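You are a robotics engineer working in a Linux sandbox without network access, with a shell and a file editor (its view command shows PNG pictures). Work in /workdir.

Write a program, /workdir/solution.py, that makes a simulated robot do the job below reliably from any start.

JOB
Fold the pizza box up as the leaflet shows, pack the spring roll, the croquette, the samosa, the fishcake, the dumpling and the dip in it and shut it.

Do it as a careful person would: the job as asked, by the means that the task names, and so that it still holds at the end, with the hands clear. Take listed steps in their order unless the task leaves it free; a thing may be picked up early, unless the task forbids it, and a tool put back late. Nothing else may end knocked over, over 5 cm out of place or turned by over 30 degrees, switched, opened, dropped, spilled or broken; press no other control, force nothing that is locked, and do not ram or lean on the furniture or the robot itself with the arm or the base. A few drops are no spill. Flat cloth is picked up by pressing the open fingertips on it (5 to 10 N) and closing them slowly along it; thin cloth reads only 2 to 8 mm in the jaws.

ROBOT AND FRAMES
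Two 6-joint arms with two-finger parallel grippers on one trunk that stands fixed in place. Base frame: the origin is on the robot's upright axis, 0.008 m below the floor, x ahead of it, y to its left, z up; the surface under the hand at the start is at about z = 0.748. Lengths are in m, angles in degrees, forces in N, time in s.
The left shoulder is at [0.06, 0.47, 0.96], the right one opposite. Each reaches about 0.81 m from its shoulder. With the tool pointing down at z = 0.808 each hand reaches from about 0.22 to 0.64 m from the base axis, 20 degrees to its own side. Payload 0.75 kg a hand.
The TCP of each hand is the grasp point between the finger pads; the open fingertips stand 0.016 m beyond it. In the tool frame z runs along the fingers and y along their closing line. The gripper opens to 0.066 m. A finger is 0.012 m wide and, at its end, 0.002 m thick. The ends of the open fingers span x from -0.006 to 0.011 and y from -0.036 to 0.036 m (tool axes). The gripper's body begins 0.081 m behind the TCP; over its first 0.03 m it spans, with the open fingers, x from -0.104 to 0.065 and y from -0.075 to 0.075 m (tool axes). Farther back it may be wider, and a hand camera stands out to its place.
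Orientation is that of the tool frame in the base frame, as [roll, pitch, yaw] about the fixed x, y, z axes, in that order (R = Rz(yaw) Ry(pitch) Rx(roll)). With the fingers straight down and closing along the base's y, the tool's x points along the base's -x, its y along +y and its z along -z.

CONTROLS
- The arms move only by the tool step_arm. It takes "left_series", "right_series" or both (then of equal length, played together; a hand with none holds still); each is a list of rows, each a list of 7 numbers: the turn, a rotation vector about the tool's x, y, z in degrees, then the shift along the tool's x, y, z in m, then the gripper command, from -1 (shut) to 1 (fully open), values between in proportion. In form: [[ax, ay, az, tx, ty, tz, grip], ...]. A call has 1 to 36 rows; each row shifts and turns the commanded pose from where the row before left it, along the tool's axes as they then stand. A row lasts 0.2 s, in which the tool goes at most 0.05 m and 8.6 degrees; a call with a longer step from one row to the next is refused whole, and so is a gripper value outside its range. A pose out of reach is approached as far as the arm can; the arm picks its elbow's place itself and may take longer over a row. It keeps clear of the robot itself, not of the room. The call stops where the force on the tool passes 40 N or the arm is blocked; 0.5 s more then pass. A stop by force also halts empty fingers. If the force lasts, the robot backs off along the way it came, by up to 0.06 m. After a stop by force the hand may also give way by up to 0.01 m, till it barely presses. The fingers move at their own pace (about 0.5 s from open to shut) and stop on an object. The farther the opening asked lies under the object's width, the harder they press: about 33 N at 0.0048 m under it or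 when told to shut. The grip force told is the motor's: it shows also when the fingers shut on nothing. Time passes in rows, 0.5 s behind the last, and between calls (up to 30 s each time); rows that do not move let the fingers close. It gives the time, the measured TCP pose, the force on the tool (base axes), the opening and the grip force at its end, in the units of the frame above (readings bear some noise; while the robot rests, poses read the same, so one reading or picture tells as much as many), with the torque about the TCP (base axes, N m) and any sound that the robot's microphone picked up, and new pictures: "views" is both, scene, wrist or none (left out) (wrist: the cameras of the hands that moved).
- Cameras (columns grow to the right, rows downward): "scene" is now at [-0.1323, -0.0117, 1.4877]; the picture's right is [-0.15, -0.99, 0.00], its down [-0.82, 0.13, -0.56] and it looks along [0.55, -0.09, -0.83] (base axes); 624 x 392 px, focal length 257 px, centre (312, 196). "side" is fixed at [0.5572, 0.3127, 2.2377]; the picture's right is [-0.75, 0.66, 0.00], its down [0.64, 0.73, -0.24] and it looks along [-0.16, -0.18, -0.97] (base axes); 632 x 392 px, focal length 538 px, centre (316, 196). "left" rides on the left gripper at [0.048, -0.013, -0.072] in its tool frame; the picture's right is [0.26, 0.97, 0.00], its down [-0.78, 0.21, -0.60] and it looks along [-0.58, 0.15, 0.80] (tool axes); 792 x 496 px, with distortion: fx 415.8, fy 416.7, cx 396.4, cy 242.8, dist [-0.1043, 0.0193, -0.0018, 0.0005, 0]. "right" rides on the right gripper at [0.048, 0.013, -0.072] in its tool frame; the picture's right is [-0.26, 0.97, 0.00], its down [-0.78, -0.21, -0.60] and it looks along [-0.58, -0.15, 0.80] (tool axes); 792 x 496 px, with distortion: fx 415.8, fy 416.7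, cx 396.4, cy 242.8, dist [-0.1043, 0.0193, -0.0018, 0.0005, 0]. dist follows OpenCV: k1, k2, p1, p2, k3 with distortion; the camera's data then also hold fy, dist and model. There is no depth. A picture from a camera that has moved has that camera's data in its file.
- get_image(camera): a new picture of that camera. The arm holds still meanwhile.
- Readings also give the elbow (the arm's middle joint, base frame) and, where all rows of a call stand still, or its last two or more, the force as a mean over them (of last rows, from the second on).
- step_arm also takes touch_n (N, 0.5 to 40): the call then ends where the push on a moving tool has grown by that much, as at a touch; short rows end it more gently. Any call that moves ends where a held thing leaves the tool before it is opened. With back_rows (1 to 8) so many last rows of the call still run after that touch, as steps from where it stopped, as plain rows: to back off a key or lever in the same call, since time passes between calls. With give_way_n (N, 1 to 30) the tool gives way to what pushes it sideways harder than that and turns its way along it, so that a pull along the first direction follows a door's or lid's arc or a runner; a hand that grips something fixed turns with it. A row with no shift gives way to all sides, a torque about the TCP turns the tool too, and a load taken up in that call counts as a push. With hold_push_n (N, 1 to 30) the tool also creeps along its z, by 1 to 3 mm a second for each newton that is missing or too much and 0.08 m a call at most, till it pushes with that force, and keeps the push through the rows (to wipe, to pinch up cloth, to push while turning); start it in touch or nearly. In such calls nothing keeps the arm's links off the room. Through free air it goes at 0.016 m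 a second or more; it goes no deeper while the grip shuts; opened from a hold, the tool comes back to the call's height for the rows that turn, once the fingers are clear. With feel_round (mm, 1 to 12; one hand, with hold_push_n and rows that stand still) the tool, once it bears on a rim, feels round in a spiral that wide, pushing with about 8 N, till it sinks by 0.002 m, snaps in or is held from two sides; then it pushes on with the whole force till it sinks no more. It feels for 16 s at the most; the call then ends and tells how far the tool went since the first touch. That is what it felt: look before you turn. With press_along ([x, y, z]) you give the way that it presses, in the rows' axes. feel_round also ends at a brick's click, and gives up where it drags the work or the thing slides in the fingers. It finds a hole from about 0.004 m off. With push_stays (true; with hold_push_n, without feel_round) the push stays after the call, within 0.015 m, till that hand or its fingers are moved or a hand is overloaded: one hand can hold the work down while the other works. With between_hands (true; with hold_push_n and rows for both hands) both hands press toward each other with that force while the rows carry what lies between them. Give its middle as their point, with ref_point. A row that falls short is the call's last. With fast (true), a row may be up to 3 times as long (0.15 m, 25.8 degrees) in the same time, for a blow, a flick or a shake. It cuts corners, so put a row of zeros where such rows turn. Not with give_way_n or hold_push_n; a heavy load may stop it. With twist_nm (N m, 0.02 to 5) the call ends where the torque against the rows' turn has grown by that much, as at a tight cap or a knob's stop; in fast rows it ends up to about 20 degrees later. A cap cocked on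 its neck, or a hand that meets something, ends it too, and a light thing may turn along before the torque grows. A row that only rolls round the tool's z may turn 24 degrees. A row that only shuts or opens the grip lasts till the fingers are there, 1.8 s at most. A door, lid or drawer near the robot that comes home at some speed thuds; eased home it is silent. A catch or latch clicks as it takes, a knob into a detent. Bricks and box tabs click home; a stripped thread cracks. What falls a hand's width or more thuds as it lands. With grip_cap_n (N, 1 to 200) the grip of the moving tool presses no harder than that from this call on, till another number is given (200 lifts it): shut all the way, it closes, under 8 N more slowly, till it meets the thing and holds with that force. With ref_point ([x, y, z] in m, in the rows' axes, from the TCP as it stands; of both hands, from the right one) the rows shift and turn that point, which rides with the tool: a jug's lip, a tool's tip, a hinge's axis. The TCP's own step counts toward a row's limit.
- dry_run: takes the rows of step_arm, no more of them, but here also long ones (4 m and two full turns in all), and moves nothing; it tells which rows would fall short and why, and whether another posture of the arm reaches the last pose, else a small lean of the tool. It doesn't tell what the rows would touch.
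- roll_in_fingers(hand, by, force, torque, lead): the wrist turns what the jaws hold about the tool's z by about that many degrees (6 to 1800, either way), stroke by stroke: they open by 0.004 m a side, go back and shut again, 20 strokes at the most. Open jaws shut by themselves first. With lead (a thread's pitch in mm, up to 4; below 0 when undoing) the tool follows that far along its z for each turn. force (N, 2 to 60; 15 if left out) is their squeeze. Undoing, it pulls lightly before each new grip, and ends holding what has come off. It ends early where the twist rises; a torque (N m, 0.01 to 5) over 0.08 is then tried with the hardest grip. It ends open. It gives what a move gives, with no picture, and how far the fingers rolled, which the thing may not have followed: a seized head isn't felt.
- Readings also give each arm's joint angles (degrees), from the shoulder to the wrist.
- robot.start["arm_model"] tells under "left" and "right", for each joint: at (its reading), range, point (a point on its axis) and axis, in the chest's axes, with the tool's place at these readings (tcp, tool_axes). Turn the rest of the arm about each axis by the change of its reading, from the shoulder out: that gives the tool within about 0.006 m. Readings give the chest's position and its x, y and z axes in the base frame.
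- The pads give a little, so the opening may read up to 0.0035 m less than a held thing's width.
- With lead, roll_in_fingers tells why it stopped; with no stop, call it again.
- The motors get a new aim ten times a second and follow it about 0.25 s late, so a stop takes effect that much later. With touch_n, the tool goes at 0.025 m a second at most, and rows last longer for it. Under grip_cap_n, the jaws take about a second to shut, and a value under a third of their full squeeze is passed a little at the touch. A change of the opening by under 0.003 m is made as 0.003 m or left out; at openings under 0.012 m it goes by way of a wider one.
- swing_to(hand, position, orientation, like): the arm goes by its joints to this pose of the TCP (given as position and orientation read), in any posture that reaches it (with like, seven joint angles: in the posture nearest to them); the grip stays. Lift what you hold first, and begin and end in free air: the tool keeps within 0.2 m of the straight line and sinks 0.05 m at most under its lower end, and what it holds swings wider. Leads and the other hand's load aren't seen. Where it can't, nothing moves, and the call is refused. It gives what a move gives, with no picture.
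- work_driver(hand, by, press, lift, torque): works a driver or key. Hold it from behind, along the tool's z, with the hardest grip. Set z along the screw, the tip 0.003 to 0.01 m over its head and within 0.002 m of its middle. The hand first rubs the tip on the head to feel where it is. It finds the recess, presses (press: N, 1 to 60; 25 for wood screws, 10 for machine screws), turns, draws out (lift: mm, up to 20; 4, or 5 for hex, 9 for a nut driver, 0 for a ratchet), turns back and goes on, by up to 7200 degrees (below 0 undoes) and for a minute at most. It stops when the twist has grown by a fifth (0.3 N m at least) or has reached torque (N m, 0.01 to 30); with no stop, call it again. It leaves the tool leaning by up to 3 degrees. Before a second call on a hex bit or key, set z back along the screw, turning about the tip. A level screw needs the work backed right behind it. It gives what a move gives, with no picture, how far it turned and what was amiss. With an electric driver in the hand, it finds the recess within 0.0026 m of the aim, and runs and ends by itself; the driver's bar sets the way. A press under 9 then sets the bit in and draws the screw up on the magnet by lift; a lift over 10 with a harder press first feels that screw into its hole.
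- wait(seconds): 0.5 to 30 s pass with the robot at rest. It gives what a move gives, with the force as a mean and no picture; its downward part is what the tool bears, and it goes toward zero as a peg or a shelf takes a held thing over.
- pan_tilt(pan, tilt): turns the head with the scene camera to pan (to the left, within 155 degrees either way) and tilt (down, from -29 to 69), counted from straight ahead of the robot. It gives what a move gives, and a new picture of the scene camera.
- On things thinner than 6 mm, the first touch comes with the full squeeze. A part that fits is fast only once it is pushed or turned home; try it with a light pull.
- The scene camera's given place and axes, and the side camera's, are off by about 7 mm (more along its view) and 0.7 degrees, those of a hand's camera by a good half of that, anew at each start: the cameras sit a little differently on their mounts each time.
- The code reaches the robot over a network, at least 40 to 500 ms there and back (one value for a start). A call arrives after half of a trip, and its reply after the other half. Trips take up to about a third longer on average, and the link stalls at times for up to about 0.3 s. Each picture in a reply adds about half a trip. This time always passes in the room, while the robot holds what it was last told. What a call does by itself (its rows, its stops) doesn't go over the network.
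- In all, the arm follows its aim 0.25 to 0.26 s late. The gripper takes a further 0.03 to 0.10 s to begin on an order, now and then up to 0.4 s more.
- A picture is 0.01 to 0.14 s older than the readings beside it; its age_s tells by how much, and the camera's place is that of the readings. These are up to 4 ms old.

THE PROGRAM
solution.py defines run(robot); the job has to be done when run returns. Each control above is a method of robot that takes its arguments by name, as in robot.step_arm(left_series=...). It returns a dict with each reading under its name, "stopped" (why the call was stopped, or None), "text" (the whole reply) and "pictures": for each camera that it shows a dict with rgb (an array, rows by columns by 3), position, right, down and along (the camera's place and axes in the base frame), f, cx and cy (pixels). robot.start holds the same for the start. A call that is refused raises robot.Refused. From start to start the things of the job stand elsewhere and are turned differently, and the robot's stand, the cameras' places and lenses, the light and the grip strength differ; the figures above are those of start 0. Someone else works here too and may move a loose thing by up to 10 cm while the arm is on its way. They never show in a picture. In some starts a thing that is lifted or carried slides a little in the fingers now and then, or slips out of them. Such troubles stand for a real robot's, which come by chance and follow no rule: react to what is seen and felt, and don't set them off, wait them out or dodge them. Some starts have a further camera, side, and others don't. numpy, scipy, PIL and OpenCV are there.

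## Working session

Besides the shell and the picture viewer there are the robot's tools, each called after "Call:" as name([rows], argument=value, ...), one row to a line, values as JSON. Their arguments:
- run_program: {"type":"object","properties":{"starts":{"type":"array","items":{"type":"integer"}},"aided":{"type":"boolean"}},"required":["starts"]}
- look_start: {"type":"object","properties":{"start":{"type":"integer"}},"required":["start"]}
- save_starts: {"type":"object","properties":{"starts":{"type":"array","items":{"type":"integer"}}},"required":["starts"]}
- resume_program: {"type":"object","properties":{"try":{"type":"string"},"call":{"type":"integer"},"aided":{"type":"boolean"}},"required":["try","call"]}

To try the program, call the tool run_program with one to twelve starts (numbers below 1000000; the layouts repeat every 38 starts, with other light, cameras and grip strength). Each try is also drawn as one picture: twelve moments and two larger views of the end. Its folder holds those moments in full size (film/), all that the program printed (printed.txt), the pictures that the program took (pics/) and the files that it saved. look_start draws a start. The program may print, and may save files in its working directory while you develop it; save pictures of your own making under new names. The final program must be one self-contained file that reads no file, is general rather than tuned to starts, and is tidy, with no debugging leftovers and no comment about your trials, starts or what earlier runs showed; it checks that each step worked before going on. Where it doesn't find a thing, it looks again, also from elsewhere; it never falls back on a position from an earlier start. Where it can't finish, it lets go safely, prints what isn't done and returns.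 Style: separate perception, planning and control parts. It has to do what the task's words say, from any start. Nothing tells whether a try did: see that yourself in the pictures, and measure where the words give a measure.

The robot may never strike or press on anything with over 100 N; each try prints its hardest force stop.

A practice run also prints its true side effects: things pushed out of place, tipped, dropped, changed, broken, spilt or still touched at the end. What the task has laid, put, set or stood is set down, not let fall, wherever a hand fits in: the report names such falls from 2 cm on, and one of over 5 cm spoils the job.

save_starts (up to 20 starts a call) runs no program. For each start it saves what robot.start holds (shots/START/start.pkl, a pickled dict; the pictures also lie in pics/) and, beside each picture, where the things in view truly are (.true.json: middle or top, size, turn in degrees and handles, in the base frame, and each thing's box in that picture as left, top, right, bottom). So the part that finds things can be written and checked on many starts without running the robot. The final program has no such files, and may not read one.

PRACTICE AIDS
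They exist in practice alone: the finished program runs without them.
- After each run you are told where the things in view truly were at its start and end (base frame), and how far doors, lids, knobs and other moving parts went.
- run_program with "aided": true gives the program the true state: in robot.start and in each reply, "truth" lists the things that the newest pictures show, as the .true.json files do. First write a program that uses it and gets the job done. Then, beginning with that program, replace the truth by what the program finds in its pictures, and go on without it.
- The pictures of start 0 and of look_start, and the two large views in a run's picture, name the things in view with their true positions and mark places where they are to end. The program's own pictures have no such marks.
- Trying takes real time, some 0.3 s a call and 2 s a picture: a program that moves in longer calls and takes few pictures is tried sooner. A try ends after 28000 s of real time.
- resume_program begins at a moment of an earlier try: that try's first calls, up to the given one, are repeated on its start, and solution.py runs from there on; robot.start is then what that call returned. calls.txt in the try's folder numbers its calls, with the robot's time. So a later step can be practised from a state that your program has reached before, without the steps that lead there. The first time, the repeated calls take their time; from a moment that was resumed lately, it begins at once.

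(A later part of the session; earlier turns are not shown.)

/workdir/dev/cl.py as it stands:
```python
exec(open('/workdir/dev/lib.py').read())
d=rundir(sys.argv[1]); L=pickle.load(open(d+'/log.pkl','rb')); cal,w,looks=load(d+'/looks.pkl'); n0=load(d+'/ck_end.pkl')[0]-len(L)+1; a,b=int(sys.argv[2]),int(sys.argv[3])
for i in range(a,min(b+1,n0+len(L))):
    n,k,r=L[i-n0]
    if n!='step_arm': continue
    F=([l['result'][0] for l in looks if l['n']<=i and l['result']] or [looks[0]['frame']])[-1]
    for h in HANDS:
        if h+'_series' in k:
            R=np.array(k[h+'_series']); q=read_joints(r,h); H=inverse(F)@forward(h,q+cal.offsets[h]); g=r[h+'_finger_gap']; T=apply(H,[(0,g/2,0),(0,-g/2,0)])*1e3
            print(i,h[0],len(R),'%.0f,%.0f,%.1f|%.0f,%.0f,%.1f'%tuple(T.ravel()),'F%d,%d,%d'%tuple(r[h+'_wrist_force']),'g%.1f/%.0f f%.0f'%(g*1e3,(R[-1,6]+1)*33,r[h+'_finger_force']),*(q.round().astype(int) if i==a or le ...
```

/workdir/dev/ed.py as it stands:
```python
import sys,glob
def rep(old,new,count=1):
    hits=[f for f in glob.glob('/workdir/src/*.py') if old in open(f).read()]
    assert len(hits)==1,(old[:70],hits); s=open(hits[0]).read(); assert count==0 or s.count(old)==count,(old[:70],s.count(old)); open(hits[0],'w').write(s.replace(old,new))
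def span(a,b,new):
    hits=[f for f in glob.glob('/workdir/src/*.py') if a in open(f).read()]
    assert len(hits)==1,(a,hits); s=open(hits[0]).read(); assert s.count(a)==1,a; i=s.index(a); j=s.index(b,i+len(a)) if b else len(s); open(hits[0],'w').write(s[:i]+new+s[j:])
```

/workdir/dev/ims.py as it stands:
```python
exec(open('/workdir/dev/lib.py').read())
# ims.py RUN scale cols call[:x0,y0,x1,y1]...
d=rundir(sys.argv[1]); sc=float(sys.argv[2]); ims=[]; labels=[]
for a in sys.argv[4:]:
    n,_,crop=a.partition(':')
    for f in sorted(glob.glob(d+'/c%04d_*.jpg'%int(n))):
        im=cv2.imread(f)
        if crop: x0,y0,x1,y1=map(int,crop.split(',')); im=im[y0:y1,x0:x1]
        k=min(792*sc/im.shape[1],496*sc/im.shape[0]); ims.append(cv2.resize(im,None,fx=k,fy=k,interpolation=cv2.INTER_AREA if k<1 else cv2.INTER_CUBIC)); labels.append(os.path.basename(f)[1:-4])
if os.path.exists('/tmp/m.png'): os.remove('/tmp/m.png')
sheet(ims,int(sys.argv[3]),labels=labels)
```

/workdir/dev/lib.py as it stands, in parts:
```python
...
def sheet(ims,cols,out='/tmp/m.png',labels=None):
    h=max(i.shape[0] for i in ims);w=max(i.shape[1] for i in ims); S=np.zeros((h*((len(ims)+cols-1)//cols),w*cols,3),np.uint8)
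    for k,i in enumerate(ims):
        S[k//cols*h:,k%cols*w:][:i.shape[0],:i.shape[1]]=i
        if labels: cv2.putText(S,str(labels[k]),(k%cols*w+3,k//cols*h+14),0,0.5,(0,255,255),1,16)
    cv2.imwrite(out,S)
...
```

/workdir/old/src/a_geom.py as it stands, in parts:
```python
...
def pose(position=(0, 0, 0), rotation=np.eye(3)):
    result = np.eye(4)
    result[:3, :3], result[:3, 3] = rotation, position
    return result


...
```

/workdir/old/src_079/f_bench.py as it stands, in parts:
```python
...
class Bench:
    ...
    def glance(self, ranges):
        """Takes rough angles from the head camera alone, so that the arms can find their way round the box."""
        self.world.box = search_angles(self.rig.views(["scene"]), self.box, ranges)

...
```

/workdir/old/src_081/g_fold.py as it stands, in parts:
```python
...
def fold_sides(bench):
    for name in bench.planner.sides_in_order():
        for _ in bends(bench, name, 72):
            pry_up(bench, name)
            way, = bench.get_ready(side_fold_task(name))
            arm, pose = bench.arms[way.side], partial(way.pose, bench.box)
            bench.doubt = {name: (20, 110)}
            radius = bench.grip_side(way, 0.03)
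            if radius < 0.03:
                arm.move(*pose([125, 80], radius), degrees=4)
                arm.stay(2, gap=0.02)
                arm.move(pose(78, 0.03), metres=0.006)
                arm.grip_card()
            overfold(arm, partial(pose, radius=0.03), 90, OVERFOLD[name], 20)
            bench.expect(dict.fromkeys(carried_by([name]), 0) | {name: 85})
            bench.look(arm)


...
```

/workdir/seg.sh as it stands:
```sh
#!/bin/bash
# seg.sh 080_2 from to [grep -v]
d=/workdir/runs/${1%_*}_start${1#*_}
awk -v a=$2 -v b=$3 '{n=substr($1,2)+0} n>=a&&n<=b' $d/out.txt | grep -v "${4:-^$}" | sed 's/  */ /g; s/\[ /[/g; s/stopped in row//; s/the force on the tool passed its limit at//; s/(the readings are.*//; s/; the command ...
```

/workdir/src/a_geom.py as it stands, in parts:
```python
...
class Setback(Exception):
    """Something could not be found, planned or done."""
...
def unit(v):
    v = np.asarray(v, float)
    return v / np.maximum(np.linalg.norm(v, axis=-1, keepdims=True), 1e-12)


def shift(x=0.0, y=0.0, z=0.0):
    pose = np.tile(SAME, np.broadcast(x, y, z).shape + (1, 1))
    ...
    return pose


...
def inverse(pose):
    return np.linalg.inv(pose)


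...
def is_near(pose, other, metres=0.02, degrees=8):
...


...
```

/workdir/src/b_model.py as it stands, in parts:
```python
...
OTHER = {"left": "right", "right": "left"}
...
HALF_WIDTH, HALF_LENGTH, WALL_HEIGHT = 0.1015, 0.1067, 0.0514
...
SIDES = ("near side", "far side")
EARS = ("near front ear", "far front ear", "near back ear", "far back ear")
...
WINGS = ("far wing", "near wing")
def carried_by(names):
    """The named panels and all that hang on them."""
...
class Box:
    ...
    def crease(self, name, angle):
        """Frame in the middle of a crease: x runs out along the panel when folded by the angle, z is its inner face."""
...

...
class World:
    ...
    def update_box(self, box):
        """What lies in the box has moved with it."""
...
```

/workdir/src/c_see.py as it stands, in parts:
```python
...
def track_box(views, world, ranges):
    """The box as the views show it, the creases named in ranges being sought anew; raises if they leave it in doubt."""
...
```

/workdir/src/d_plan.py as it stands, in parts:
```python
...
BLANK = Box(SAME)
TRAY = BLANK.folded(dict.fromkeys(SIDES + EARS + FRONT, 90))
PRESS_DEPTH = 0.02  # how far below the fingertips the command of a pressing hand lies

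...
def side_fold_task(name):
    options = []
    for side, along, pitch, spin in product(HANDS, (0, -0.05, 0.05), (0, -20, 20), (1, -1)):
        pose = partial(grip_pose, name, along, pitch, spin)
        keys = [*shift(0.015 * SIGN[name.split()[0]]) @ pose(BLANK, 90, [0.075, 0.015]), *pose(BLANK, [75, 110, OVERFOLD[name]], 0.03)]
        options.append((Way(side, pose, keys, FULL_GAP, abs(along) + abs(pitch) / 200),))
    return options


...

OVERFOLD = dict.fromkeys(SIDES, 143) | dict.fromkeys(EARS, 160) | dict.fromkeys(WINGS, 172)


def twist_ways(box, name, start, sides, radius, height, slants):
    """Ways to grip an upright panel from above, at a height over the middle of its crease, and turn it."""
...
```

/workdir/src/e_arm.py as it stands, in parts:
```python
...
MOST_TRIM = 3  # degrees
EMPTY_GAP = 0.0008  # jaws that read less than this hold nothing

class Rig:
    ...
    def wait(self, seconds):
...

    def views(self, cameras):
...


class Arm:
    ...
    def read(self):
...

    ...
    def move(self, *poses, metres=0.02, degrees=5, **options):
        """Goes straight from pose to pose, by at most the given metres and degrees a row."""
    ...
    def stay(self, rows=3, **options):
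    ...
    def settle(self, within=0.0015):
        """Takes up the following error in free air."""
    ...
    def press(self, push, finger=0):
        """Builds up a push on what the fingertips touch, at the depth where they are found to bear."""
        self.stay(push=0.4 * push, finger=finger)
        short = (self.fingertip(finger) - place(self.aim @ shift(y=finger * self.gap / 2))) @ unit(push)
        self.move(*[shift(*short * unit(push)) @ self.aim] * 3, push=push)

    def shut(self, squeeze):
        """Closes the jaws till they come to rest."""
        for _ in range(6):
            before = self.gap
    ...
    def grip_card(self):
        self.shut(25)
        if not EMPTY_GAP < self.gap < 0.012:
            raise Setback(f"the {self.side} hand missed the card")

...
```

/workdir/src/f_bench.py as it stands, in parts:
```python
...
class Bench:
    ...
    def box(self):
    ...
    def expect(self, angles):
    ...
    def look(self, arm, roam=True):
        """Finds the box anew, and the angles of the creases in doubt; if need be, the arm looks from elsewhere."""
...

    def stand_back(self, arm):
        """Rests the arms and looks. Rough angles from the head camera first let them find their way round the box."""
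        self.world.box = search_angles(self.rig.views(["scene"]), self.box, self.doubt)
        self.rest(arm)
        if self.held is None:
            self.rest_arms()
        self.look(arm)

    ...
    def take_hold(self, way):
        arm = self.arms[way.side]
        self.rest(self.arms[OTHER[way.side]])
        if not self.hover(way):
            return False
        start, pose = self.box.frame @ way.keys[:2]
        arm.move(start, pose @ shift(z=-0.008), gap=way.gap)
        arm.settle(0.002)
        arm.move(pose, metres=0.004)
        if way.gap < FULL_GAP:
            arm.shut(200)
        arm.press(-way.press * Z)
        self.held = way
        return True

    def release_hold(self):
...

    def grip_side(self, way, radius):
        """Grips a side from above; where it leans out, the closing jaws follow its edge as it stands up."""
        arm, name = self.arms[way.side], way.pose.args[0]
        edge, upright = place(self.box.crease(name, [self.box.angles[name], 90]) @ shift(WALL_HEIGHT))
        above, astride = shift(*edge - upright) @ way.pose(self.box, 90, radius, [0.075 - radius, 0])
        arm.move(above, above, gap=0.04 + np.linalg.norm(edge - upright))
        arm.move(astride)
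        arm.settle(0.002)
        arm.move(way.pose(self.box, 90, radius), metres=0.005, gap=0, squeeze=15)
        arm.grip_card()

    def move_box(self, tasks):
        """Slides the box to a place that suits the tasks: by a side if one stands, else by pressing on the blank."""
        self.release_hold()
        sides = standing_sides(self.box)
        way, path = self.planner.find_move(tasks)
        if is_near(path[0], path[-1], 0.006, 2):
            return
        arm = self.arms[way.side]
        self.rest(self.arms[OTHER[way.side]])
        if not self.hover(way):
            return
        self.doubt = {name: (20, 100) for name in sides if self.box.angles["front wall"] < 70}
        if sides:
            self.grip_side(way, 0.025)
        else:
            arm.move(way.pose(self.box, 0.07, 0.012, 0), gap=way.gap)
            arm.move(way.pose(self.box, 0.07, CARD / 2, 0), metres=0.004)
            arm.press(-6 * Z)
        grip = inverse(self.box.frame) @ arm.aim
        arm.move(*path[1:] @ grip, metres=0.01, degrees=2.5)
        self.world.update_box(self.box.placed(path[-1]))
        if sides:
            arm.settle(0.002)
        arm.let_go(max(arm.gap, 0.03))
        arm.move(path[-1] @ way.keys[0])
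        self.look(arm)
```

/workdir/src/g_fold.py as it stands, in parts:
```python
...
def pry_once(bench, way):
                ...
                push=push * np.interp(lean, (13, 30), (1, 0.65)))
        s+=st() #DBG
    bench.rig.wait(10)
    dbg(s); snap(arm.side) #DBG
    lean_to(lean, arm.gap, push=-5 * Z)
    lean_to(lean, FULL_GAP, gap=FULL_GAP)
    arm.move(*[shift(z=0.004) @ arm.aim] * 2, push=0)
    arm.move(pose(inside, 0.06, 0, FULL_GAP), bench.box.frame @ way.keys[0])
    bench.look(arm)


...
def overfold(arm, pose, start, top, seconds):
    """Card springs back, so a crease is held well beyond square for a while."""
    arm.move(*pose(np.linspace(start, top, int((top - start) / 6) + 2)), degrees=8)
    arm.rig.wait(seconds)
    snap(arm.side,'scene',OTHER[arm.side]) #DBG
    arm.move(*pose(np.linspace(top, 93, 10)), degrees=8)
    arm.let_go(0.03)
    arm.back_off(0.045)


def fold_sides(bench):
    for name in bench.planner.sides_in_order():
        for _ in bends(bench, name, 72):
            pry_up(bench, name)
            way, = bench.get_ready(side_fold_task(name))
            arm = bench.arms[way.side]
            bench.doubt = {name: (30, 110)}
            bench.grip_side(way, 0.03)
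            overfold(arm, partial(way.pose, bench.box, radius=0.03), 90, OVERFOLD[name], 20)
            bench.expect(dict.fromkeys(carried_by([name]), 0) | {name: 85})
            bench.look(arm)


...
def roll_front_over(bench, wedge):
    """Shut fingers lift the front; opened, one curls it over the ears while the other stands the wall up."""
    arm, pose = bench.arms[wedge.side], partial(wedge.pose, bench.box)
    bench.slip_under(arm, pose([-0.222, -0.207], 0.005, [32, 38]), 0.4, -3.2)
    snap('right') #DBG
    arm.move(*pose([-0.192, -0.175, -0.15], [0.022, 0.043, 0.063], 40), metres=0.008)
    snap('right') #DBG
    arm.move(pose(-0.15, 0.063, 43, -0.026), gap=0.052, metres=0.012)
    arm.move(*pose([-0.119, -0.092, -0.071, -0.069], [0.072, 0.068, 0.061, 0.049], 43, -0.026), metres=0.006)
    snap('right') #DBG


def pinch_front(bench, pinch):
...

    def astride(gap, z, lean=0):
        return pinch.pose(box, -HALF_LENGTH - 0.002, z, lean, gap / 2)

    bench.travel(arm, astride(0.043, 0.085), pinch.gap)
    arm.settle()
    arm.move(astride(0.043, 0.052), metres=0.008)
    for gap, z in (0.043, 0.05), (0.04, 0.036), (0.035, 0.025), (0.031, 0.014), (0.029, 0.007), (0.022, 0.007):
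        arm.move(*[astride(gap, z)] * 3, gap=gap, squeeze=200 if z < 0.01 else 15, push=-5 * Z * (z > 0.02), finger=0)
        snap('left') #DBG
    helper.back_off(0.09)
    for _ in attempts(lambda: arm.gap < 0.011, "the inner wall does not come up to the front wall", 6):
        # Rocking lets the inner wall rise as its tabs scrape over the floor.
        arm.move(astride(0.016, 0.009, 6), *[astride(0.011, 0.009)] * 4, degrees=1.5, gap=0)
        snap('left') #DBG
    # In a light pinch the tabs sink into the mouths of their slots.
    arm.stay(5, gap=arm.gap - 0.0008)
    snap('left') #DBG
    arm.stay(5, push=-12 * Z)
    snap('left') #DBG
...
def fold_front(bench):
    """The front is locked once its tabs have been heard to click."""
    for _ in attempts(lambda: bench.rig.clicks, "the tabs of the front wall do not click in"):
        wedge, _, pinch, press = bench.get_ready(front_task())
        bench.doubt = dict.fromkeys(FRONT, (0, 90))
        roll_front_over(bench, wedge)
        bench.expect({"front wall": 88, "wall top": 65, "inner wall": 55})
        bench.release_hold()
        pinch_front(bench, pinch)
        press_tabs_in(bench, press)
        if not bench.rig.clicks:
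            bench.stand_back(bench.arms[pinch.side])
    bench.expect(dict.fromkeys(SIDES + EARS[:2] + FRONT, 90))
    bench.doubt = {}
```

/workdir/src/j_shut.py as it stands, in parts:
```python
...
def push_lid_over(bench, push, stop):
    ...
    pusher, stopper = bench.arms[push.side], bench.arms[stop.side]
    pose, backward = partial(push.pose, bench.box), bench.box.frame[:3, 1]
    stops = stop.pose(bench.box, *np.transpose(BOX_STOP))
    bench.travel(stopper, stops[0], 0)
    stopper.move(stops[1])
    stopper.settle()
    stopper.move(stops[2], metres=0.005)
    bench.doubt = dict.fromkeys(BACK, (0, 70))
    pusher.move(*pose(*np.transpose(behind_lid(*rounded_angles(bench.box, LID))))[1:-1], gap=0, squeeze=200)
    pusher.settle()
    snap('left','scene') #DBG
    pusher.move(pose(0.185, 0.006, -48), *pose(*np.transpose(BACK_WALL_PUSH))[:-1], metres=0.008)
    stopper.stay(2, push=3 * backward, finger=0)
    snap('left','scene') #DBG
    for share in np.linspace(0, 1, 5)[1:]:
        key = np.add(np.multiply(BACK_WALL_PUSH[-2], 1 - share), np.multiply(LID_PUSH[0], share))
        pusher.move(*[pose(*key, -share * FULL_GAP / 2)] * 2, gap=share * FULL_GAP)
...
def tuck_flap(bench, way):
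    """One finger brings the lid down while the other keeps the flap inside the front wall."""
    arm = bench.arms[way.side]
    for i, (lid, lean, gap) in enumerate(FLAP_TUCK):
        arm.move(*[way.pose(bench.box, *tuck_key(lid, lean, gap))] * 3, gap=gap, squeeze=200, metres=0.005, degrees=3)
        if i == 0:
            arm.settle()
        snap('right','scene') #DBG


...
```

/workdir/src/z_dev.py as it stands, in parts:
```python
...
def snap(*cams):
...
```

```bash
cd /workdir; python3 - <<'E'
exec(open('dev/ed.py').read())
span('    def grip_side(self, way, radius):','    def move_box','''    def grip_side(self, way, radius):
        """Grips a side from above; where it leans out, the closing jaws stand it up."""
        arm, name = self.arms[way.side], way.pose.args[0]
        outward = self.box.crease(name, self.box.angles[name])[:3, 0] * (1, 1, 0) * (WALL_HEIGHT + radius) / 2
        above, astride = shift(*outward) @ way.pose(self.box, 90, radius, [0.075 - radius, 0])
        arm.move(above, above, gap=0.04 + np.linalg.norm(outward))
        arm.move(astride)
        arm.settle(0.002)
        arm.move(way.pose(self.box, 90, radius), metres=0.005, gap=0, squeeze=15)
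        arm.grip_card()

''')
rep('''        self.shut(25)
''','''        self.shut(FULL_SQUEEZE)
''')
rep('''EMPTY_GAP = 0.0008''','''FULL_SQUEEZE = 200  # as a cap, this leaves the jaws all their strength
EMPTY_GAP = 0.0008''')
rep('arm.shut(200)','arm.shut(FULL_SQUEEZE)')
rep('squeeze=200 if z','squeeze=FULL_SQUEEZE if z')
rep('''[1:-1], gap=0, squeeze=200)''','''[1:-1], gap=0, squeeze=FULL_SQUEEZE)''')
rep('''gap=gap, squeeze=200, metres=0.005, degrees=3)''','''gap=gap, squeeze=FULL_SQUEEZE, metres=0.005, degrees=3)''')
rep('''        self.move(*[shift(*short * unit(push)) @ self.aim] * 3, push=push)
''','''        self.move(*[shift(*short * unit(push)) @ self.aim] * 3, push=push)
        missing = (push + self.rig.reply[f"{self.side}_wrist_force"]) @ unit(push)
        if missing > 3:
            self.stay(push=push + missing * unit(push))
''')
rep('''[0.075, 0.015]), *pose(BLANK, [75, 110, OVERFOLD[name]], 0.03)]''','''[0.075, SIDE_GRIP]),
                *pose(BLANK, [85, 110, OVERFOLD[name]], SIDE_GRIP)]''')
rep('''OVERFOLD = dict.fromkeys(SIDES, 143) | dict.fromkeys(EARS, 160) | dict.fromkeys(WINGS, 172)


''','')
rep('''PRESS_DEPTH = 0.02''','''OVERFOLD = dict.fromkeys(SIDES, 141) | dict.fromkeys(EARS, 160) | dict.fromkeys(WINGS, 172)
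SIDE_GRIP = 0.019  # how near to a side's crease the fingertips have to be for the jaws to bend it
PRESS_DEPTH = 0.02''')
span('''            bench.doubt = {name: (30, 110)}''','''            bench.look(arm)''','''            bench.doubt = {name: (20, 110)}
            bench.grip_side(way, SIDE_GRIP)
            overfold(arm, partial(way.pose, bench.box, radius=SIDE_GRIP), 90, OVERFOLD[name], 20)
            bench.expect(dict.fromkeys(carried_by([name]), 0) | {name: 85})
''')
rep('''    arm.rig.wait(seconds)
''','''    if arm.gap < EMPTY_GAP:
        raise Setback("the card slipped out of the jaws")
    arm.rig.wait(seconds)
''')
rep('''[0.072, 0.068, 0.061, 0.049], 43, -0.026), metres=0.006)
    snap('right') #DBG
''','''[0.075, 0.076, 0.069, 0.049], 43, -0.026), metres=0.006)
    snap('right') #DBG
    curl = inverse(bench.box.frame) @ arm.aim
    bench.expect({"front wall": 90, "wall top": 68, "inner wall": 12})
    bench.release_hold()
    bench.glance(bench.arms[OTHER[wedge.side]])
    if not is_near(bench.box.frame @ curl, arm.aim, 0.008):
        arm.move(bench.box.frame @ curl, metres=0.004)
        bench.glance(bench.arms[OTHER[wedge.side]])
''')
rep('''        bench.expect({"front wall": 88, "wall top": 65, "inner wall": 55})
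        bench.release_hold()
''','')
rep('''    def stand_back(self, arm):''','''    def glance(self, arm):
        """Finds the box's place anew, if that can be done from where the hands are."""
        with suppress(Setback):
            self.world.update_box(track_box(self.rig.views([arm.side, "scene"]), self.world, {}))

    def stand_back(self, arm):''')
rep('arm.gap < 0.011, "the inner','arm.gap < 0.0093, "the inner')
E
W=170 ./seg.sh 085_15 1002 1100; echo; W=170 ./seg.sh 085_15 1267 1390
```

```text
[1002] look 63 box 440 85 y-15.6 err -2 3 -1 0.4 t0
[1002] CK 8 t=1885 real=2220
[1002] stage croquette left tilt 31 merit 0.07 293 -176 740 -> 496 90 733
[1005] foods 3 cro76:-1,0
[1009] pick lag 2 -2 6
[1016] croquette 294 -179 754 y-144 t2 in hand 2 3 -4 g29.3 f3.7
[1023] STOPPED  3 (left hand):  41 N 
[1029] place lag 2 2 1 g25.7
[1036] look 64 box 495 217 y-2.5 err -2 1 -1 0.5 t0
[1044] foods 4 cro72:-7,-6
[1044] stage croquette right tilt 0 merit 0.49 277 -189 740 -> 324 -59 740
[1047] foods 5 cro83:0,3
[1053] pick lag 0 -1 1
[1056] croquette 283 -185 754 y-138 t0 in hand 1 -2 -8 g27.7 f4.7
[1059] place lag 0 -1 0 g27.7
[1064] foods 6 cro86:2,3
[1068] look 65 box 495 219 y-2.6 err -2 3 -1 0.4 t0
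[1068] stage croquette left tilt 15 merit 0.40 327 -58 740 -> 547 237 733
[1072] foods 7 cro88:1,4
[1077] pick lag -2 -1 1
[1083] croquette 326 -62 754 y-143 t0 in hand 8 -4 -6 g28.5 f4.5
[1089] place lag 1 -1 1 g28.5
[1094] foods 8 cro84:-4,5
[1098] look 66 box 494 221 y-2.5 err -3 5 -1 0.5 t0
[1098] CK 9 t=2060 real=2391
[1098] stage samosa left tilt 25 merit 0.20 364 -131 740 -> 500 277 733

[1267] look 73 box 494 220 y-2.6 err -3 4 -1 0.4 t0
[1267] CK 13 t=2344 real=2628
[1267] MOVE l[ns,0.05,0,1] to 437 100 12
[1273] look 74 box 494 222 y-2.5 err -3 6 -1 0.5 t0
[1285] look 75 box 438 100 y12.1 err -2 5 -1 0.1 t0
[1291] look 76 box 444 95 y12.1 err 4 0 -1 0.1 t0
[1291] ready l[0,0] r[0,0]
[1302] snap 440 94 733 y12 t0 fw89 wt90 iw90 bw52 l7 fbe93 F-1,0,-4 g0.0
[1306] snap 441 94 733 y12 t0 fw90 wt90 iw90 bw74 nbe93 fbe93 F0,1,-4 g0.0
[1309] snap 441 93 733 y11 t0 fw90 wt90 iw90 bw84 nbe93 fbe93 F1,1,1 g15.6
[1312] snap 441 92 733 y12 t0 fw90 wt90 iw90 bw91 nbe93 fbe93 F0,1,1 g32.4
[1315] snap 441 91 733 y12 t0 fw90 wt90 iw90 bw91 nbe93 fbe93 F0,1,2 g49.5
[1318] snap 441 92 733 y12 t0 fw90 wt90 iw90 bw90 l11 fbe93 F1,0,2 g65.9
[1321] snap 442 91 733 y12 t0 fw90 wt90 iw90 bw91 l26 fbe93 F-1,6,-3 g65.9
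[1324] snap 442 91 733 y11 t0 fw90 wt90 iw90 bw91 l64 lf76 fbe93 F0,4,-1 g65.9
[1325] pusher lag 6
[1332] look 77 box 441 94 y11.9 err -1 3 -1 0.9 t0 l=65/65
[1337] snap 442 91 733 y11 t0 wt90 iw90 bw91 l65 lf76 nbe93 fbe93 fwg93 F2,1,-3 g62.0
[1340] snap 442 91 733 y11 t0 fw89 wt90 iw90 bw91 l71 lf76 nbe93 fbe93 F8,8,0 g62.0
[1343] snap 442 91 733 y11 t0 fw89 wt90 iw90 bw90 l74 lf99 nbe93 fbe93 F9,6,0 g36.3
[1346] snap 441 91 733 y11 t0 fw89 wt90 iw90 bw90 l84 lf103 fbe93 F-3,-5,2 g28.9
[1349] snap 442 90 733 y12 t0 fw89 wt90 iw90 bw89 l84 lf93 fbe93 F-7,-9,1 g32.0
[1352] snap 442 90 733 y11 t0 fw89 wt90 iw90 bw89 l85 lf93 fbe93 F9,9,-2 g60.1
[1358] snap 442 90 733 y11 t0 fw89 wt90 iw90 bw89 lf90 fbe93 F2,3,0 g60.1
[1369] look 78 box 439 95 y11.9 err -3 5 -1 -0.1 t0 bw=88/87 l=88/88
[1374] look 79 box 440 92 y12.0 err -2 2 -1 0.0 t0
[1374] ready r[0,0]
[1380] snap 442 90 733 y12 t0 fw89 wt90 iw90 l94 lf86 fwg93 F-3,-3,10 g60.5
[1389] look 80 box 441 95 y12.1 err -2 5 -1 0.1 t0 bw=90/88 l=95
[1389] CK 14 t=2583 real=2958
[1389] CK end t=2583 real=2958
```

```bash
cd /workdir; cat src/d_zfood.py; python3 dev/cl.py 085_15 1003 1032 q; W=170 ./seg.sh 085_15 950 1002; rm -f /tmp/m.png; python3 dev/ims.py 085_15 0.6 3 1002 1005 1016 1035 1036
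```

```text
# ===========================================================================
# Planning: taking the foods to the box
# ===========================================================================

CARRY_HEIGHT = 0.07  # of a food's underside over the table
FOOD_HOVER = shift(0.022, 0, -0.075)  # from a grip to where the hand's camera sees the whole food
Stage = namedtuple("Stage", "merit side grip goal")  # the hand's pose in the food's frame, and the food's next frame


def width_of(name):
    return np.ptp(FOODS[name].outline[:, 1])


def grips_on(name):
    """Hand poses in a food's frame, and the merit of each: the more upright the better."""
    step = FOODS[name].grip_step
    turns = product(range(0, 360, step), (0, -15, 15, -25, 25, -33, 33), (0, -15, 15, -28, 28) if step == 180 else [0])
    yaw, pitch, roll = np.transpose([angles for angles in turns if np.hypot(*angles[1:]) < 34])
    poses = flat_pose(0, 0, 0.012, yaw) @ turn(Y, pitch) @ turn(X, roll) @ DOWN @ shift(z=0.0065 - abs(roll) / 20000)
    return poses, 1 - (pitch / 55) ** 2 - (roll / 40) ** 2


def carry_path(world, start, goal):
    """A food's frames on its level way from over the start to over the goal."""
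    start, goal = [shift(z=world.table_height + CARRY_HEIGHT - frame[2, 3]) @ frame for frame in (start, goal)]
    return np.array([start, *between(start, goal, 0.02, 6)])


class FoodPlanner:
    """Finds the hand, the grip and the place for one food's next move."""

    def __init__(self, planner, name):
        self.planner, self.world, self.name = planner, planner.world, name
        self.grips, self.grip_merits = grips_on(name)
        self.others = [FOOD_SOLIDS[other].at(frame) for other, frame in self.world.foods.items() if other != name]
        self.things = [(LEAFLET.at(self.world.leaflet), 0.015)]
        self.things += [(solid, -0.005) for solid in self.others + self.world.box.solids[1:]]

    def ease(self, side, poses):
        poses = np.stack([poses, poses @ FOOD_HOVER, shift(z=CARRY_HEIGHT) @ poses])
        ease = np.zeros(poses.shape[1:-2])
        able = joint_margin(joints_for(side, poses)).min(0) > 0
        if able.any():
            ease[able] = self.planner.ease(side, poses[:, able], width_of(self.name) + 0.008, self.things).min(0)
        return np.where(ease > 0.2, np.minimum(ease, 0.7), 0)

    def can_carry(self, side, grip, start, goal):
        q = joints_for(side, carry_path(self.world, start, goal) @ grip) - self.planner.calibration.offsets[side]
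        return joint_margin(q).min() > 0 and abs(np.diff(q, axis=0)).max() < 40

    def free(self, frames):
        """Those of the frames at which the food touches no other."""
        rim = apply(frames, np.vstack([rim_of(FOODS[self.name].outline, 0.004)[0], np.zeros(3)]))
        return frames[np.min([solid.distance(rim).min(-1) for solid in self.others + ROBOT_BODY], axis=0) > 0.003]

    def best_stage(self, start, goals):
        stages = []
        for side in HANDS:
            merits = self.ease(side, start @ self.grips) * self.grip_merits
            grips = self.grips[merits > 0]
            merits = self.ease(side, goals[:, None] @ grips) * merits[merits > 0]
            merits *= 1 - abs(yaw_of(inverse(start) @ goals))[:, None] / 900
            stages += [Stage(merits[i, j], side, grips[j], goals[i]) for i, j in np.argwhere(merits > 0)]
        stages.sort(key=lambda stage: -stage.merit)
        return next((stage for stage in stages if self.can_carry(stage.side, stage.grip, start, stage.goal)), None)

    def slots(self):
        """The food's frames at its place in the box or, if that is taken, at the nearest free one."""
        slot = np.array(FOODS[self.name].slot)
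        yaws = (90, 270) if FOODS[self.name].period == 180 else range(0, 360, 30)
        for spot in [slot, *sorted(product(np.linspace(-0.05, 0.05, 11), repeat=2), key=lambda s: np.linalg.norm(s - slot))]:
            frames = self.free(self.world.box.frame @ flat_pose(*spot, CARD / 2, yaws))
            if len(frames):
                return frames
        raise Setback(f"there is no room for the {self.name} in the box")

    def is_home(self):
        return np.linalg.norm(place(self.world.foods[self.name]) - place(self.slots()[0])) < 0.02

    def halfway_places(self):
        """Places on the board or in the box where one hand can leave the food for the other, the likeliest first."""
        spots = [self.world.board @ shift(x, y, BOARD_HEIGHT)
                 for x, y in product(np.linspace(-0.06, 0.06, 5), np.linspace(-0.12, 0.12, 9))]
        spots += [self.world.box.frame @ shift(x, y, CARD / 2) for x, y in product((-0.04, 0), (-0.04, -0.01))]
        spots.sort(key=lambda spot: max(np.linalg.norm(place(spot) - SHOULDER[side]) for side in HANDS))
        places = [self.free(spot @ turn(Z, range(0, 360, 30))) for spot in spots]
        return [frames for frames in places if len(frames)][:12]

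    def next_stage(self):
        """The move to the food's slot or, if no hand can make that, to a place from which one can."""
        start, slots = self.world.foods[self.name], self.slots()
        stage = self.best_stage(start, slots)
        for frames in [] if stage else self.halfway_places():
            onward = [self.best_stage(frame, slots) is not None for frame in frames]
            stage = self.best_stage(start, frames[onward])
            if stage:
                break
        if stage is None:
            raise Setback(f"no hand can take the {self.name} to the box")
        return stage


1003 l 13 -54,-257,91.4|-105,-226,61.6 F0,-1,2 g65.9/66 f0 -66 47 67 -15 34 85 
1006 l 3 -58,-285,61.5|-95,-264,39.6 F-2,5,0 g48.0/47 f0 -68 56 56 -11 36 78 
1007 l 1 -58,-285,61.6|-94,-264,39.6 F-3,9,2 g48.0/47 f0 -68 56 56 -11 36 78 
1008 l 1 -60,-287,61.7|-97,-265,40.0 F0,2,0 g48.0/47 f0 -68 56 56 -11 36 78 
1009 l 5 -49,-307,33.6|-86,-285,11.6 F-3,13,6 g48.4/47 f0 -68 65 43 -11 40 77 
1010 l 1 -49,-308,33.6|-86,-286,11.4 F0,0,12 g48.0/47 f0 -68 65 43 -11 39 77 
1011 l 1 -50,-307,33.5|-86,-286,11.4 F0,1,10 g47.2/47 f0 -68 65 44 -11 38 78 
1012 l 1 -49,-307,33.5|-86,-286,11.4 F-1,7,13 g47.6/47 f0 -68 65 43 -10 39 77 
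1013 l 1 -50,-307,33.4|-86,-286,11.3 F1,-3,14 g47.2/47 f0 -68 65 44 -10 38 77 
1014 l 4 -61,-302,24.5|-84,-289,11.3 F-1,6,15 g29.3/0 f4 -69 65 44 -10 39 77 
1015 l 4 -61,-302,24.5|-84,-289,11.3 F-1,7,16 g29.3/0 f4 -69 65 44 -10 39 77 
1017 l 24 61,11,39.2|38,8,27.8 F-3,-2,15 g25.4/0 f3 -42 41 90 -3 16 61 
1018 l 1 62,6,35.3|40,3,23.6 F-3,-2,18 g25.4/0 f3 -42 42 90 -3 15 62 
1019 l 1 63,6,35.2|40,3,23.5 F-9,0,24 g25.4/0 f3 -42 42 90 -3 14 61 
1020 l 1 64,7,35.0|42,4,23.2 F-9,0,27 g25.4/0 f4 -42 42 89 -1 15 60 
1021 l 1 64,7,34.9|42,5,23.1 F-8,-6,30 g25.4/0 f3 -42 42 89 -1 15 61 
1022 l 1 64,8,34.8|42,5,23.1 F-8,-6,32 g25.4/0 f3 -42 42 89 -3 15 62 
1023 l 3 65,6,35.9|42,3,24.0 F1,-1,0 g25.7/0 f4 -42 42 89 -3 15 62 stopped in row 3 (left hand): the force 
1024 l 7 65,8,83.9|43,5,71.9 F1,0,-4 g25.7/0 f4 -42 36 89 -2 21 61 
1025 l 17 -61,-300,82.2|-80,-288,70.6 F-4,10,1 g25.7/0 f4 -69 59 44 -9 45 76 
1026 l 5 -60,-301,37.0|-79,-289,25.3 F-4,9,4 g25.7/0 f4 -69 64 44 -10 40 77 
1027 l 1 -59,-302,36.5|-78,-290,24.6 F1,0,4 g25.7/0 f4 -69 64 44 -10 40 77 
1028 l 1 -59,-300,34.5|-79,-288,22.9 F0,1,2 g25.7/0 f4 -68 64 44 -10 40 77 
1029 l 3 -59,-298,23.4|-79,-287,11.9 F-2,6,4 g25.7/0 f4 -68 65 44 -11 39 77 
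1030 l 4 -52,-302,28.7|-80,-285,11.7 F-1,7,4 g37.1/38 f0 -68 65 44 -11 39 77 
1031 l 5 -67,-275,72.0|-96,-258,55.2 F2,-10,-1 g37.4/38 f0 -68 53 60 -12 36 79 
1032 l 2 -47,-253,89.3|-98,-224,59.6 F3,-9,-1 g65.5/66 f0 -65 48 66 -14 34 83 
[951] look 60 box 493 157 y-2.1 err -3 4 -1 -0.1 t0 bw=26 l=7 lf=75/76
[951] CK 6 t=1808 real=2145
[954] MOVE l[ns,0,0,1] to 438 87 -16
[960] look 61 box 490 160 y-1.1 err -4 6 -1 -0.1 t0
[977] look 62 box 439 87 y-15.6 err -3 5 -1 0.4 t0
[977] CK 7 t=1849 real=2188
[977] stage spring roll left tilt 21 merit 0.32 281 -99 740 -> 399 135 733
[980] foods 1 spr90:0,4
[984] pick lag -1 1 2
[988] spring roll 282 -102 753 y-135 t1 in hand 2 -3 -5 g23.8 f3.5
[993] place lag -1 1 -1 g23.8
[998] foods 2 spr87:-3,2
[1002] look 63 box 440 85 y-15.6 err -2 3 -1 0.4 t0
[1002] CK 8 t=1885 real=2220
[1002] stage croquette left tilt 31 merit 0.07 293 -176 740 -> 496 90 733
```

View /tmp/m.png

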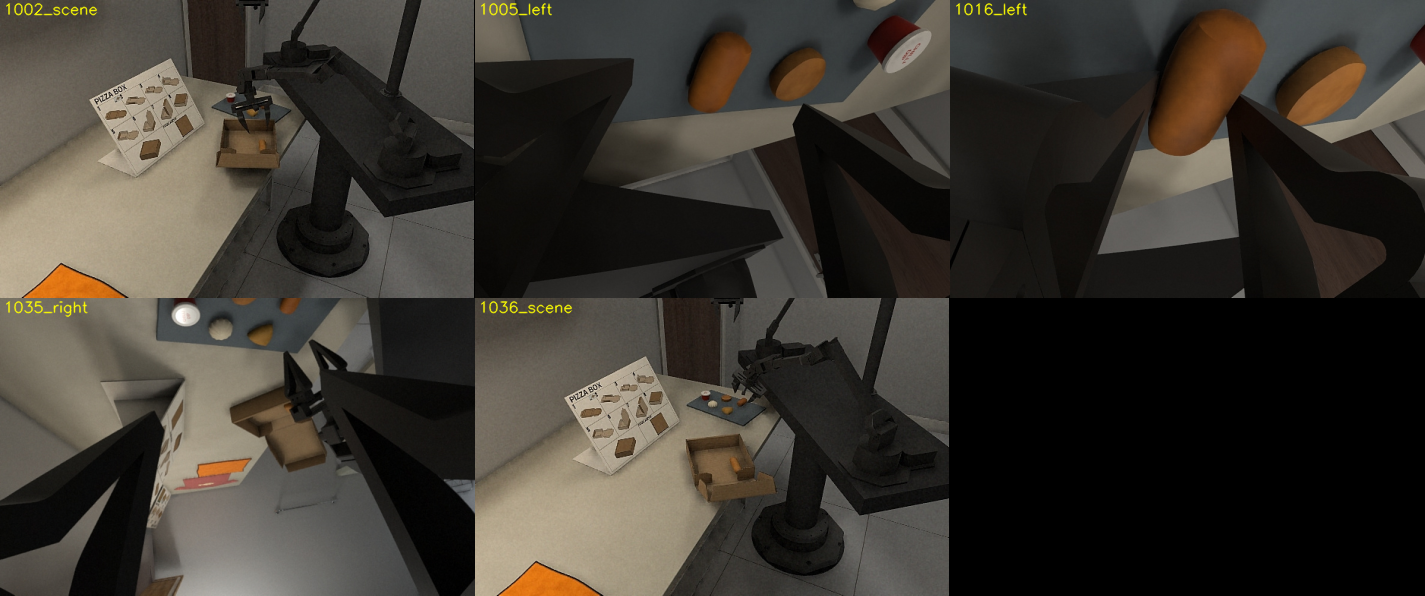

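```bash
cd /workdir; W=150 ./seg.sh 085_1 897 968; echo; W=150 ./seg.sh 085_34 890 964; echo;  W=150 ./seg.sh 085_7 763 916 look; echo; W=150 ./seg.sh 085_7 607 675
```

```text
[897] look 56 box 307 75 y-8.5 err 2 -4 2 -0.5 t0
[897] CK 11 t=1585 real=1855
[897] stage dumpling right tilt 0 merit 0.47 555 -210 760 -> 338 24 753
[900] foods 9 dum84:-1,-5
[904] pick lag -1 0 0
[908] dumpling 549 -206 772 y-165 t0 in hand 7 0 -11 g33.5 f5.9
[910] stage dumpling right tilt 0 merit 0.47 553 -212 760 -> 338 24 753
[913] foods 10 dum77:1,-5
[919] pick lag 0 -1 2
[923] dumpling 551 -206 772 y-165 t0 in hand 5 0 -6 g33.8 f5.3
[925] stage dumpling right tilt 0 merit 0.47 550 -211 760 -> 338 24 753
[928] foods 11 dum79:0,-5
[930] pick lag 0 -2 2
[934] dumpling 552 -206 772 y-165 t0 in hand 6 0 -7 g34.3 f4.9
[936] stage dumpling right tilt 0 merit 0.47 551 -211 760 -> 338 24 753
[939] foods 12 dum79:0,-6
[941] pick lag 0 -1 1
[944] dumpling 551 -206 772 y-164 t0 in hand 7 0 -8 g34.8 f3.9
[946] stage dumpling right tilt 0 merit 0.47 552 -212 760 -> 338 24 753
[949] foods 13 dum80:0,-5
[952] pick lag -2 1 -1
[956] dumpling 551 -206 772 y-164 t0 in hand 4 0 -7 g35.1 f3.7
[959] place lag 1 1 2 g35.1
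[964] foods 14 dum63:1,-3
[968] look 57 box 307 75 y-8.5 err 2 -4 2 -0.5 t0
[968] CK 12 t=1675 real=1922
[968] stage dip right tilt 0 merit 0.41 548 -291 760 -> 263 35 753

[890] look 54 box 340 77 y0.4 err 0 -3 0 -0.6 t0
[890] CK 9 t=1873 real=2235
[890] stage samosa right tilt 33 merit 0.17 470 -293 751 -> 344 133 744
[893] foods 5 sam87:2,-4
[899] pick lag -2 -1 -2
[903] samosa 473 -295 761 y117 t0 in hand -2 -4 -3 g48.3 f3.3
[904] STOPPED  11 (right hand): the held thing left the tool
[909] look 55 box 340 78 y0.4 err 0 -2 0 -0.6 t0
[916] foods 6 sam79:1,-5
[916] stage samosa right tilt 33 merit 0.16 437 -212 751 -> 344 134 744
[920] foods 7 sam86:5,-2
[924] pick lag -1 -1 0
[927] samosa 434 -211 761 y106 t1 in hand -3 3 -2 g48.0 f2.5
[928] STOPPED  3 (right hand): the held thing left the tool
[933] look 56 box 339 77 y0.3 err -1 -3 0 -0.7 t0
[940] foods 8 sam64:-2,2
[940] stage samosa right tilt 33 merit 0.16 432 -208 751 -> 343 133 744
[944] foods 9 sam80:4,-3
[947] pick lag -1 -1 -1
[950] samosa 432 -215 761 y108 t0 in hand -3 3 -5 g48.3 f3.4
[955] place lag 0 0 -3 g48.3
[960] foods 10 sam66:2,-6
[964] look 57 box 340 78 y0.4 err 0 -2 0 -0.6 t0
[964] CK 10 t=2012 real=2336
[964] stage fishcake right tilt 25 merit 0.35 377 -229 751 -> 340 74 744

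[763] CK 7 t=1618 real=1898
[763] stage spring roll right tilt 0 merit 0.48 348 -279 751 -> 323 -34 751
[767] foods 1 spr87:1,1
[771] pick lag 1 -2 0
[774] spring roll 348 -283 764 y-6 t0 in hand 2 -2 -7 g21.6 f3.3
[778] place lag 1 2 2 g21.6
[783] foods 2 spr82:0,2
[787] stage spring roll left tilt 0 merit 0.44 324 -33 751 -> 267 220 744
[791] foods 3 spr85:-2,0
[797] pick lag -1 0 -1
[800] spring roll 323 -34 764 y24 t0 in hand -1 -1 -10 g20.2 f4.7
[804] place lag 1 -2 1 g20.2
[809] foods 4 spr80:-2,2
[813] CK 8 t=1709 real=1964
[813] stage croquette right tilt 0 merit 0.49 398 -217 751 -> 323 -34 751
[818] foods 5 cro89:-4,3
[821] pick lag 1 0 -1
[824] croquette 398 -220 765 y-12 t0 in hand 4 2 -10 g27.4 f4.6
[829] place lag 2 0 2 g27.4
[834] foods 6 cro89:-3,2
[838] stage croquette left tilt 0 merit 0.43 326 -33 751 -> 367 191 744
[842] foods 7 cro85:-1,0
[845] pick lag -1 1 0
[848] croquette 330 -33 765 y-9 t0 in hand -5 1 -13 g27.6 f4.3
[851] place lag -1 3 -2 g27.6
[856] foods 8 cro83:-3,-2
[860] CK 9 t=1796 real=2030
[860] stage samosa right tilt 0 merit 0.49 314 -195 751 -> 323 -34 751
[864] foods 9 sam94:0,-3
[869] pick lag 0 -2 -1
[873] samosa 316 -197 763 y2 t0 in hand -2 -2 -7 g47.6 f4.6
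[879] place lag 1 3 5 g47.6
[884] foods 10 sam93:-2,-3
[888] stage samosa left tilt 0 merit 0.49 324 -35 751 -> 324 232 744
[892] foods 11 sam93:-2,-5
[898] pick lag -3 1 1
[903] samosa 326 -37 763 y-10 t0 in hand 0 2 -7 g47.6 f5.0
[907] place lag 2 -2 0 g47.6
[912] foods 12 sam83:-3,-4
[916] CK 10 t=1892 real=2105
[916] stage fishcake right tilt 33 merit 0.14 414 -139 751 -> 313 174 744

[607] CK 3 t=1225 real=1393
[614] look 37 box 406 255 y-8.2 err -4 2 -1 -0.2 t0
[628] look 38 box 405 246 y-9.7 err -2 -1 -1 0.3 t0
[628] ready l[0,0] r[ns,0.05,45,-1]
[635] snap 403 251 760 y-8 t9 fw89 wt89 iw90 l-2 nbe93 F3,7,-5 g1.8
[638] snap 403 250 760 y-8 t9 fw89 wt89 iw90 l-2 nbe93 F8,5,-3 g0.0
[644] snap 404 251 744 y-8 t0 fw89 wt90 iw90 bw47 l10 fbe93 F-4,-1,2 g0.0
[652] snap 401 250 765 y-8 t12 fw89 wt90 iw90 bw35 l7 fbe93 F2,4,-2 g1.8
[653] NOTE the left forearm leant on something, up to 11 N 
[655] snap 403 248 764 y-8 t11 fw89 wt93 iw86 bw47 nbe93 fbe93 F3,2,-5 g0.0
[660] snap 407 248 744 y-10 t0 fw90 wt93 iw86 bw64 nbe93 fbe93 F3,1,-4 g0.0
[665] snap 407 247 744 y-10 t0 wt93 iw86 bw89 l5 nbe93 fbe93 F5,4,0 g0.0
[675] look 39 box 404 247 y-9.5 err -3 -1 -1 0.5 t0 bw=32 l=8
[675] CK 4 t=1362 real=1586
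```

```bash
cd /workdir; for f in "spring roll" croquette samosa fishcake dumpling dip; do echo -n "$f: "; cat runs/07[5-9]_*/out.txt runs/08*_*/out.txt | grep -E "\] +$f .*in hand" | sed -E 's/.* g([0-9.]+) f.*/\1/' | sort -n | tr '\n' ' '; echo; done; for d in runs/07[5-9]_* runs/08*_*; do grep -A1 -E "in hand" $d/out.txt | grep -B1 STOPPED | grep -v "^--" | sed "s|^|${d#runs/} |" | cut -c1-150; done; grep -h "call 90[0-9]\|^90[3-5]" runs/085_start34/calls.txt | cut -c1-200; ls runs/085_start34 | grep -v jpg
```

```text
spring roll: 20.2 20.8 21.6 22.6 23.8 23.9 24.0 24.1 24.2 24.5 24.7 
croquette: 27.3 27.4 27.4 27.6 27.7 28.5 28.5 28.6 29.1 29.1 29.2 29.3 29.3 29.6 
samosa: 46.8 47.2 47.3 47.6 47.6 47.6 47.6 47.6 47.9 48.0 48.2 48.2 48.3 48.3 
fishcake: 44.4 44.5 44.7 44.8 45.2 45.3 45.4 45.8 46.0 46.0 46.0 46.4 
dumpling: 33.5 33.8 34.3 34.8 35.1 35.2 35.5 36.4 36.7 37.6 38.0 38.4 38.4 38.6 38.6 39.2 39.4 
dip: 37.1 37.1 37.2 37.7 37.8 38.2 38.2 38.2 38.8 38.8 39.0 39.0 
085_start15 [1016]    croquette 294 -179 754 y-144 t2 in hand 2 3 -4 g29.3 f3.7
085_start15 [1023] STOPPED stopped in row 3 (left hand): the force on the tool passed its limit at 41 N (the readings are from after the 
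085_start34 [903]    samosa 473 -295 761 y117 t0 in hand -2 -4 -3 g48.3 f3.3
085_start34 [904] STOPPED stopped in row 11 (right hand): the held thing left the tool; the commanded pose is now the measured one
085_start34 [927]    samosa 434 -211 761 y106 t1 in hand -3 3 -2 g48.0 f2.5
085_start34 [928] STOPPED stopped in row 3 (right hand): the held thing left the tool; the commanded pose is now the measured one
903 1896.5 s get_image
904 1900.1 s step_arm
905 1902.0 s step_arm
calls.txt
ck_0.pkl
ck_1.pkl
ck_10.pkl
ck_11.pkl
ck_12.pkl
ck_13.pkl
ck_14.pkl
ck_2.pkl
ck_3.pkl
ck_4.pkl
ck_5.pkl
ck_6.pkl
ck_7.pkl
ck_8.pkl
ck_9.pkl
ck_end.pkl
film
film.png
flooks.pkl
log.pkl
looks.pkl
out.txt
pics
printed.txt
solution.py
survey.pkl
```

```bash
cd /workdir; python3 dev/cl.py 085_7 641 660 q; rm -f /tmp/m.png; python3 - <<'E'
exec(open('/workdir/dev/lib.py').read())
ims=[cv2.resize(cv2.imread(f),None,fx=0.6,fy=0.6,interpolation=cv2.INTER_AREA) if 'scene' not in f else cv2.resize(cv2.imread(f),None,fx=0.76,fy=0.76) for f in glob.glob('/workdir/runs/085_start7/c065[45]*')+glob.glob('/workdir/runs/085_start34/c0903*')+glob.glob('/workdir/runs/085_start34/c0927*')+glob.glob('/workdir/runs/085_start34/c0950*')+glob.glob('/workdir/runs/085_start1/c0908*')]
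sheet(ims,3)
E
```

```text
641 r 3 -104,-43,34.2|-106,-43,34.2 F2,4,23 g1.8/0 f33 68 66 44 20 28 148 
642 l 29 -4,185,34.9|-4,185,34.9 F-4,-1,2 g0.0/0 f25 18 43 101 -46 76 55 
645 l 2 -3,187,13.9|-3,187,13.9 F5,2,-3 g0.0/0 f25 16 42 102 -44 68 54 
646 l 1 -1,185,11.1|-1,185,11.1 F-4,0,1 g0.0/0 f25 15 43 102 -44 68 54 
647 l 1 0,185,11.4|0,185,11.4 F-1,0,-1 g0.0/0 f25 15 43 101 -44 68 54 
648 l 1 -0,185,12.1|-0,185,12.1 F0,0,-4 g0.0/0 f25 15 43 101 -44 69 54 
649 r 2 -105,-41,34.0|-107,-42,34.0 F-3,-11,6 g1.8/0 f33 68 67 43 20 29 149 
650 r 11 -107,-51,45.8|-108,-51,45.7 F2,4,-2 g1.8/0 f33 67 60 62 78 14 89 
653 l 16 -1,139,18.5|-1,139,18.5 F3,2,-5 g0.0/0 f24 10 39 107 -49 65 54 
656 r 9 -103,-42,34.8|-105,-42,34.8 F-4,-11,6 g1.8/0 f33 68 66 44 20 29 150 
657 r 3 -103,-42,34.8|-104,-42,34.8 F-2,-8,14 g1.8/0 f33 68 66 43 20 29 149 
658 r 3 -103,-42,34.8|-104,-42,34.8 F0,-4,18 g1.8/0 f33 68 66 43 20 29 150 
```

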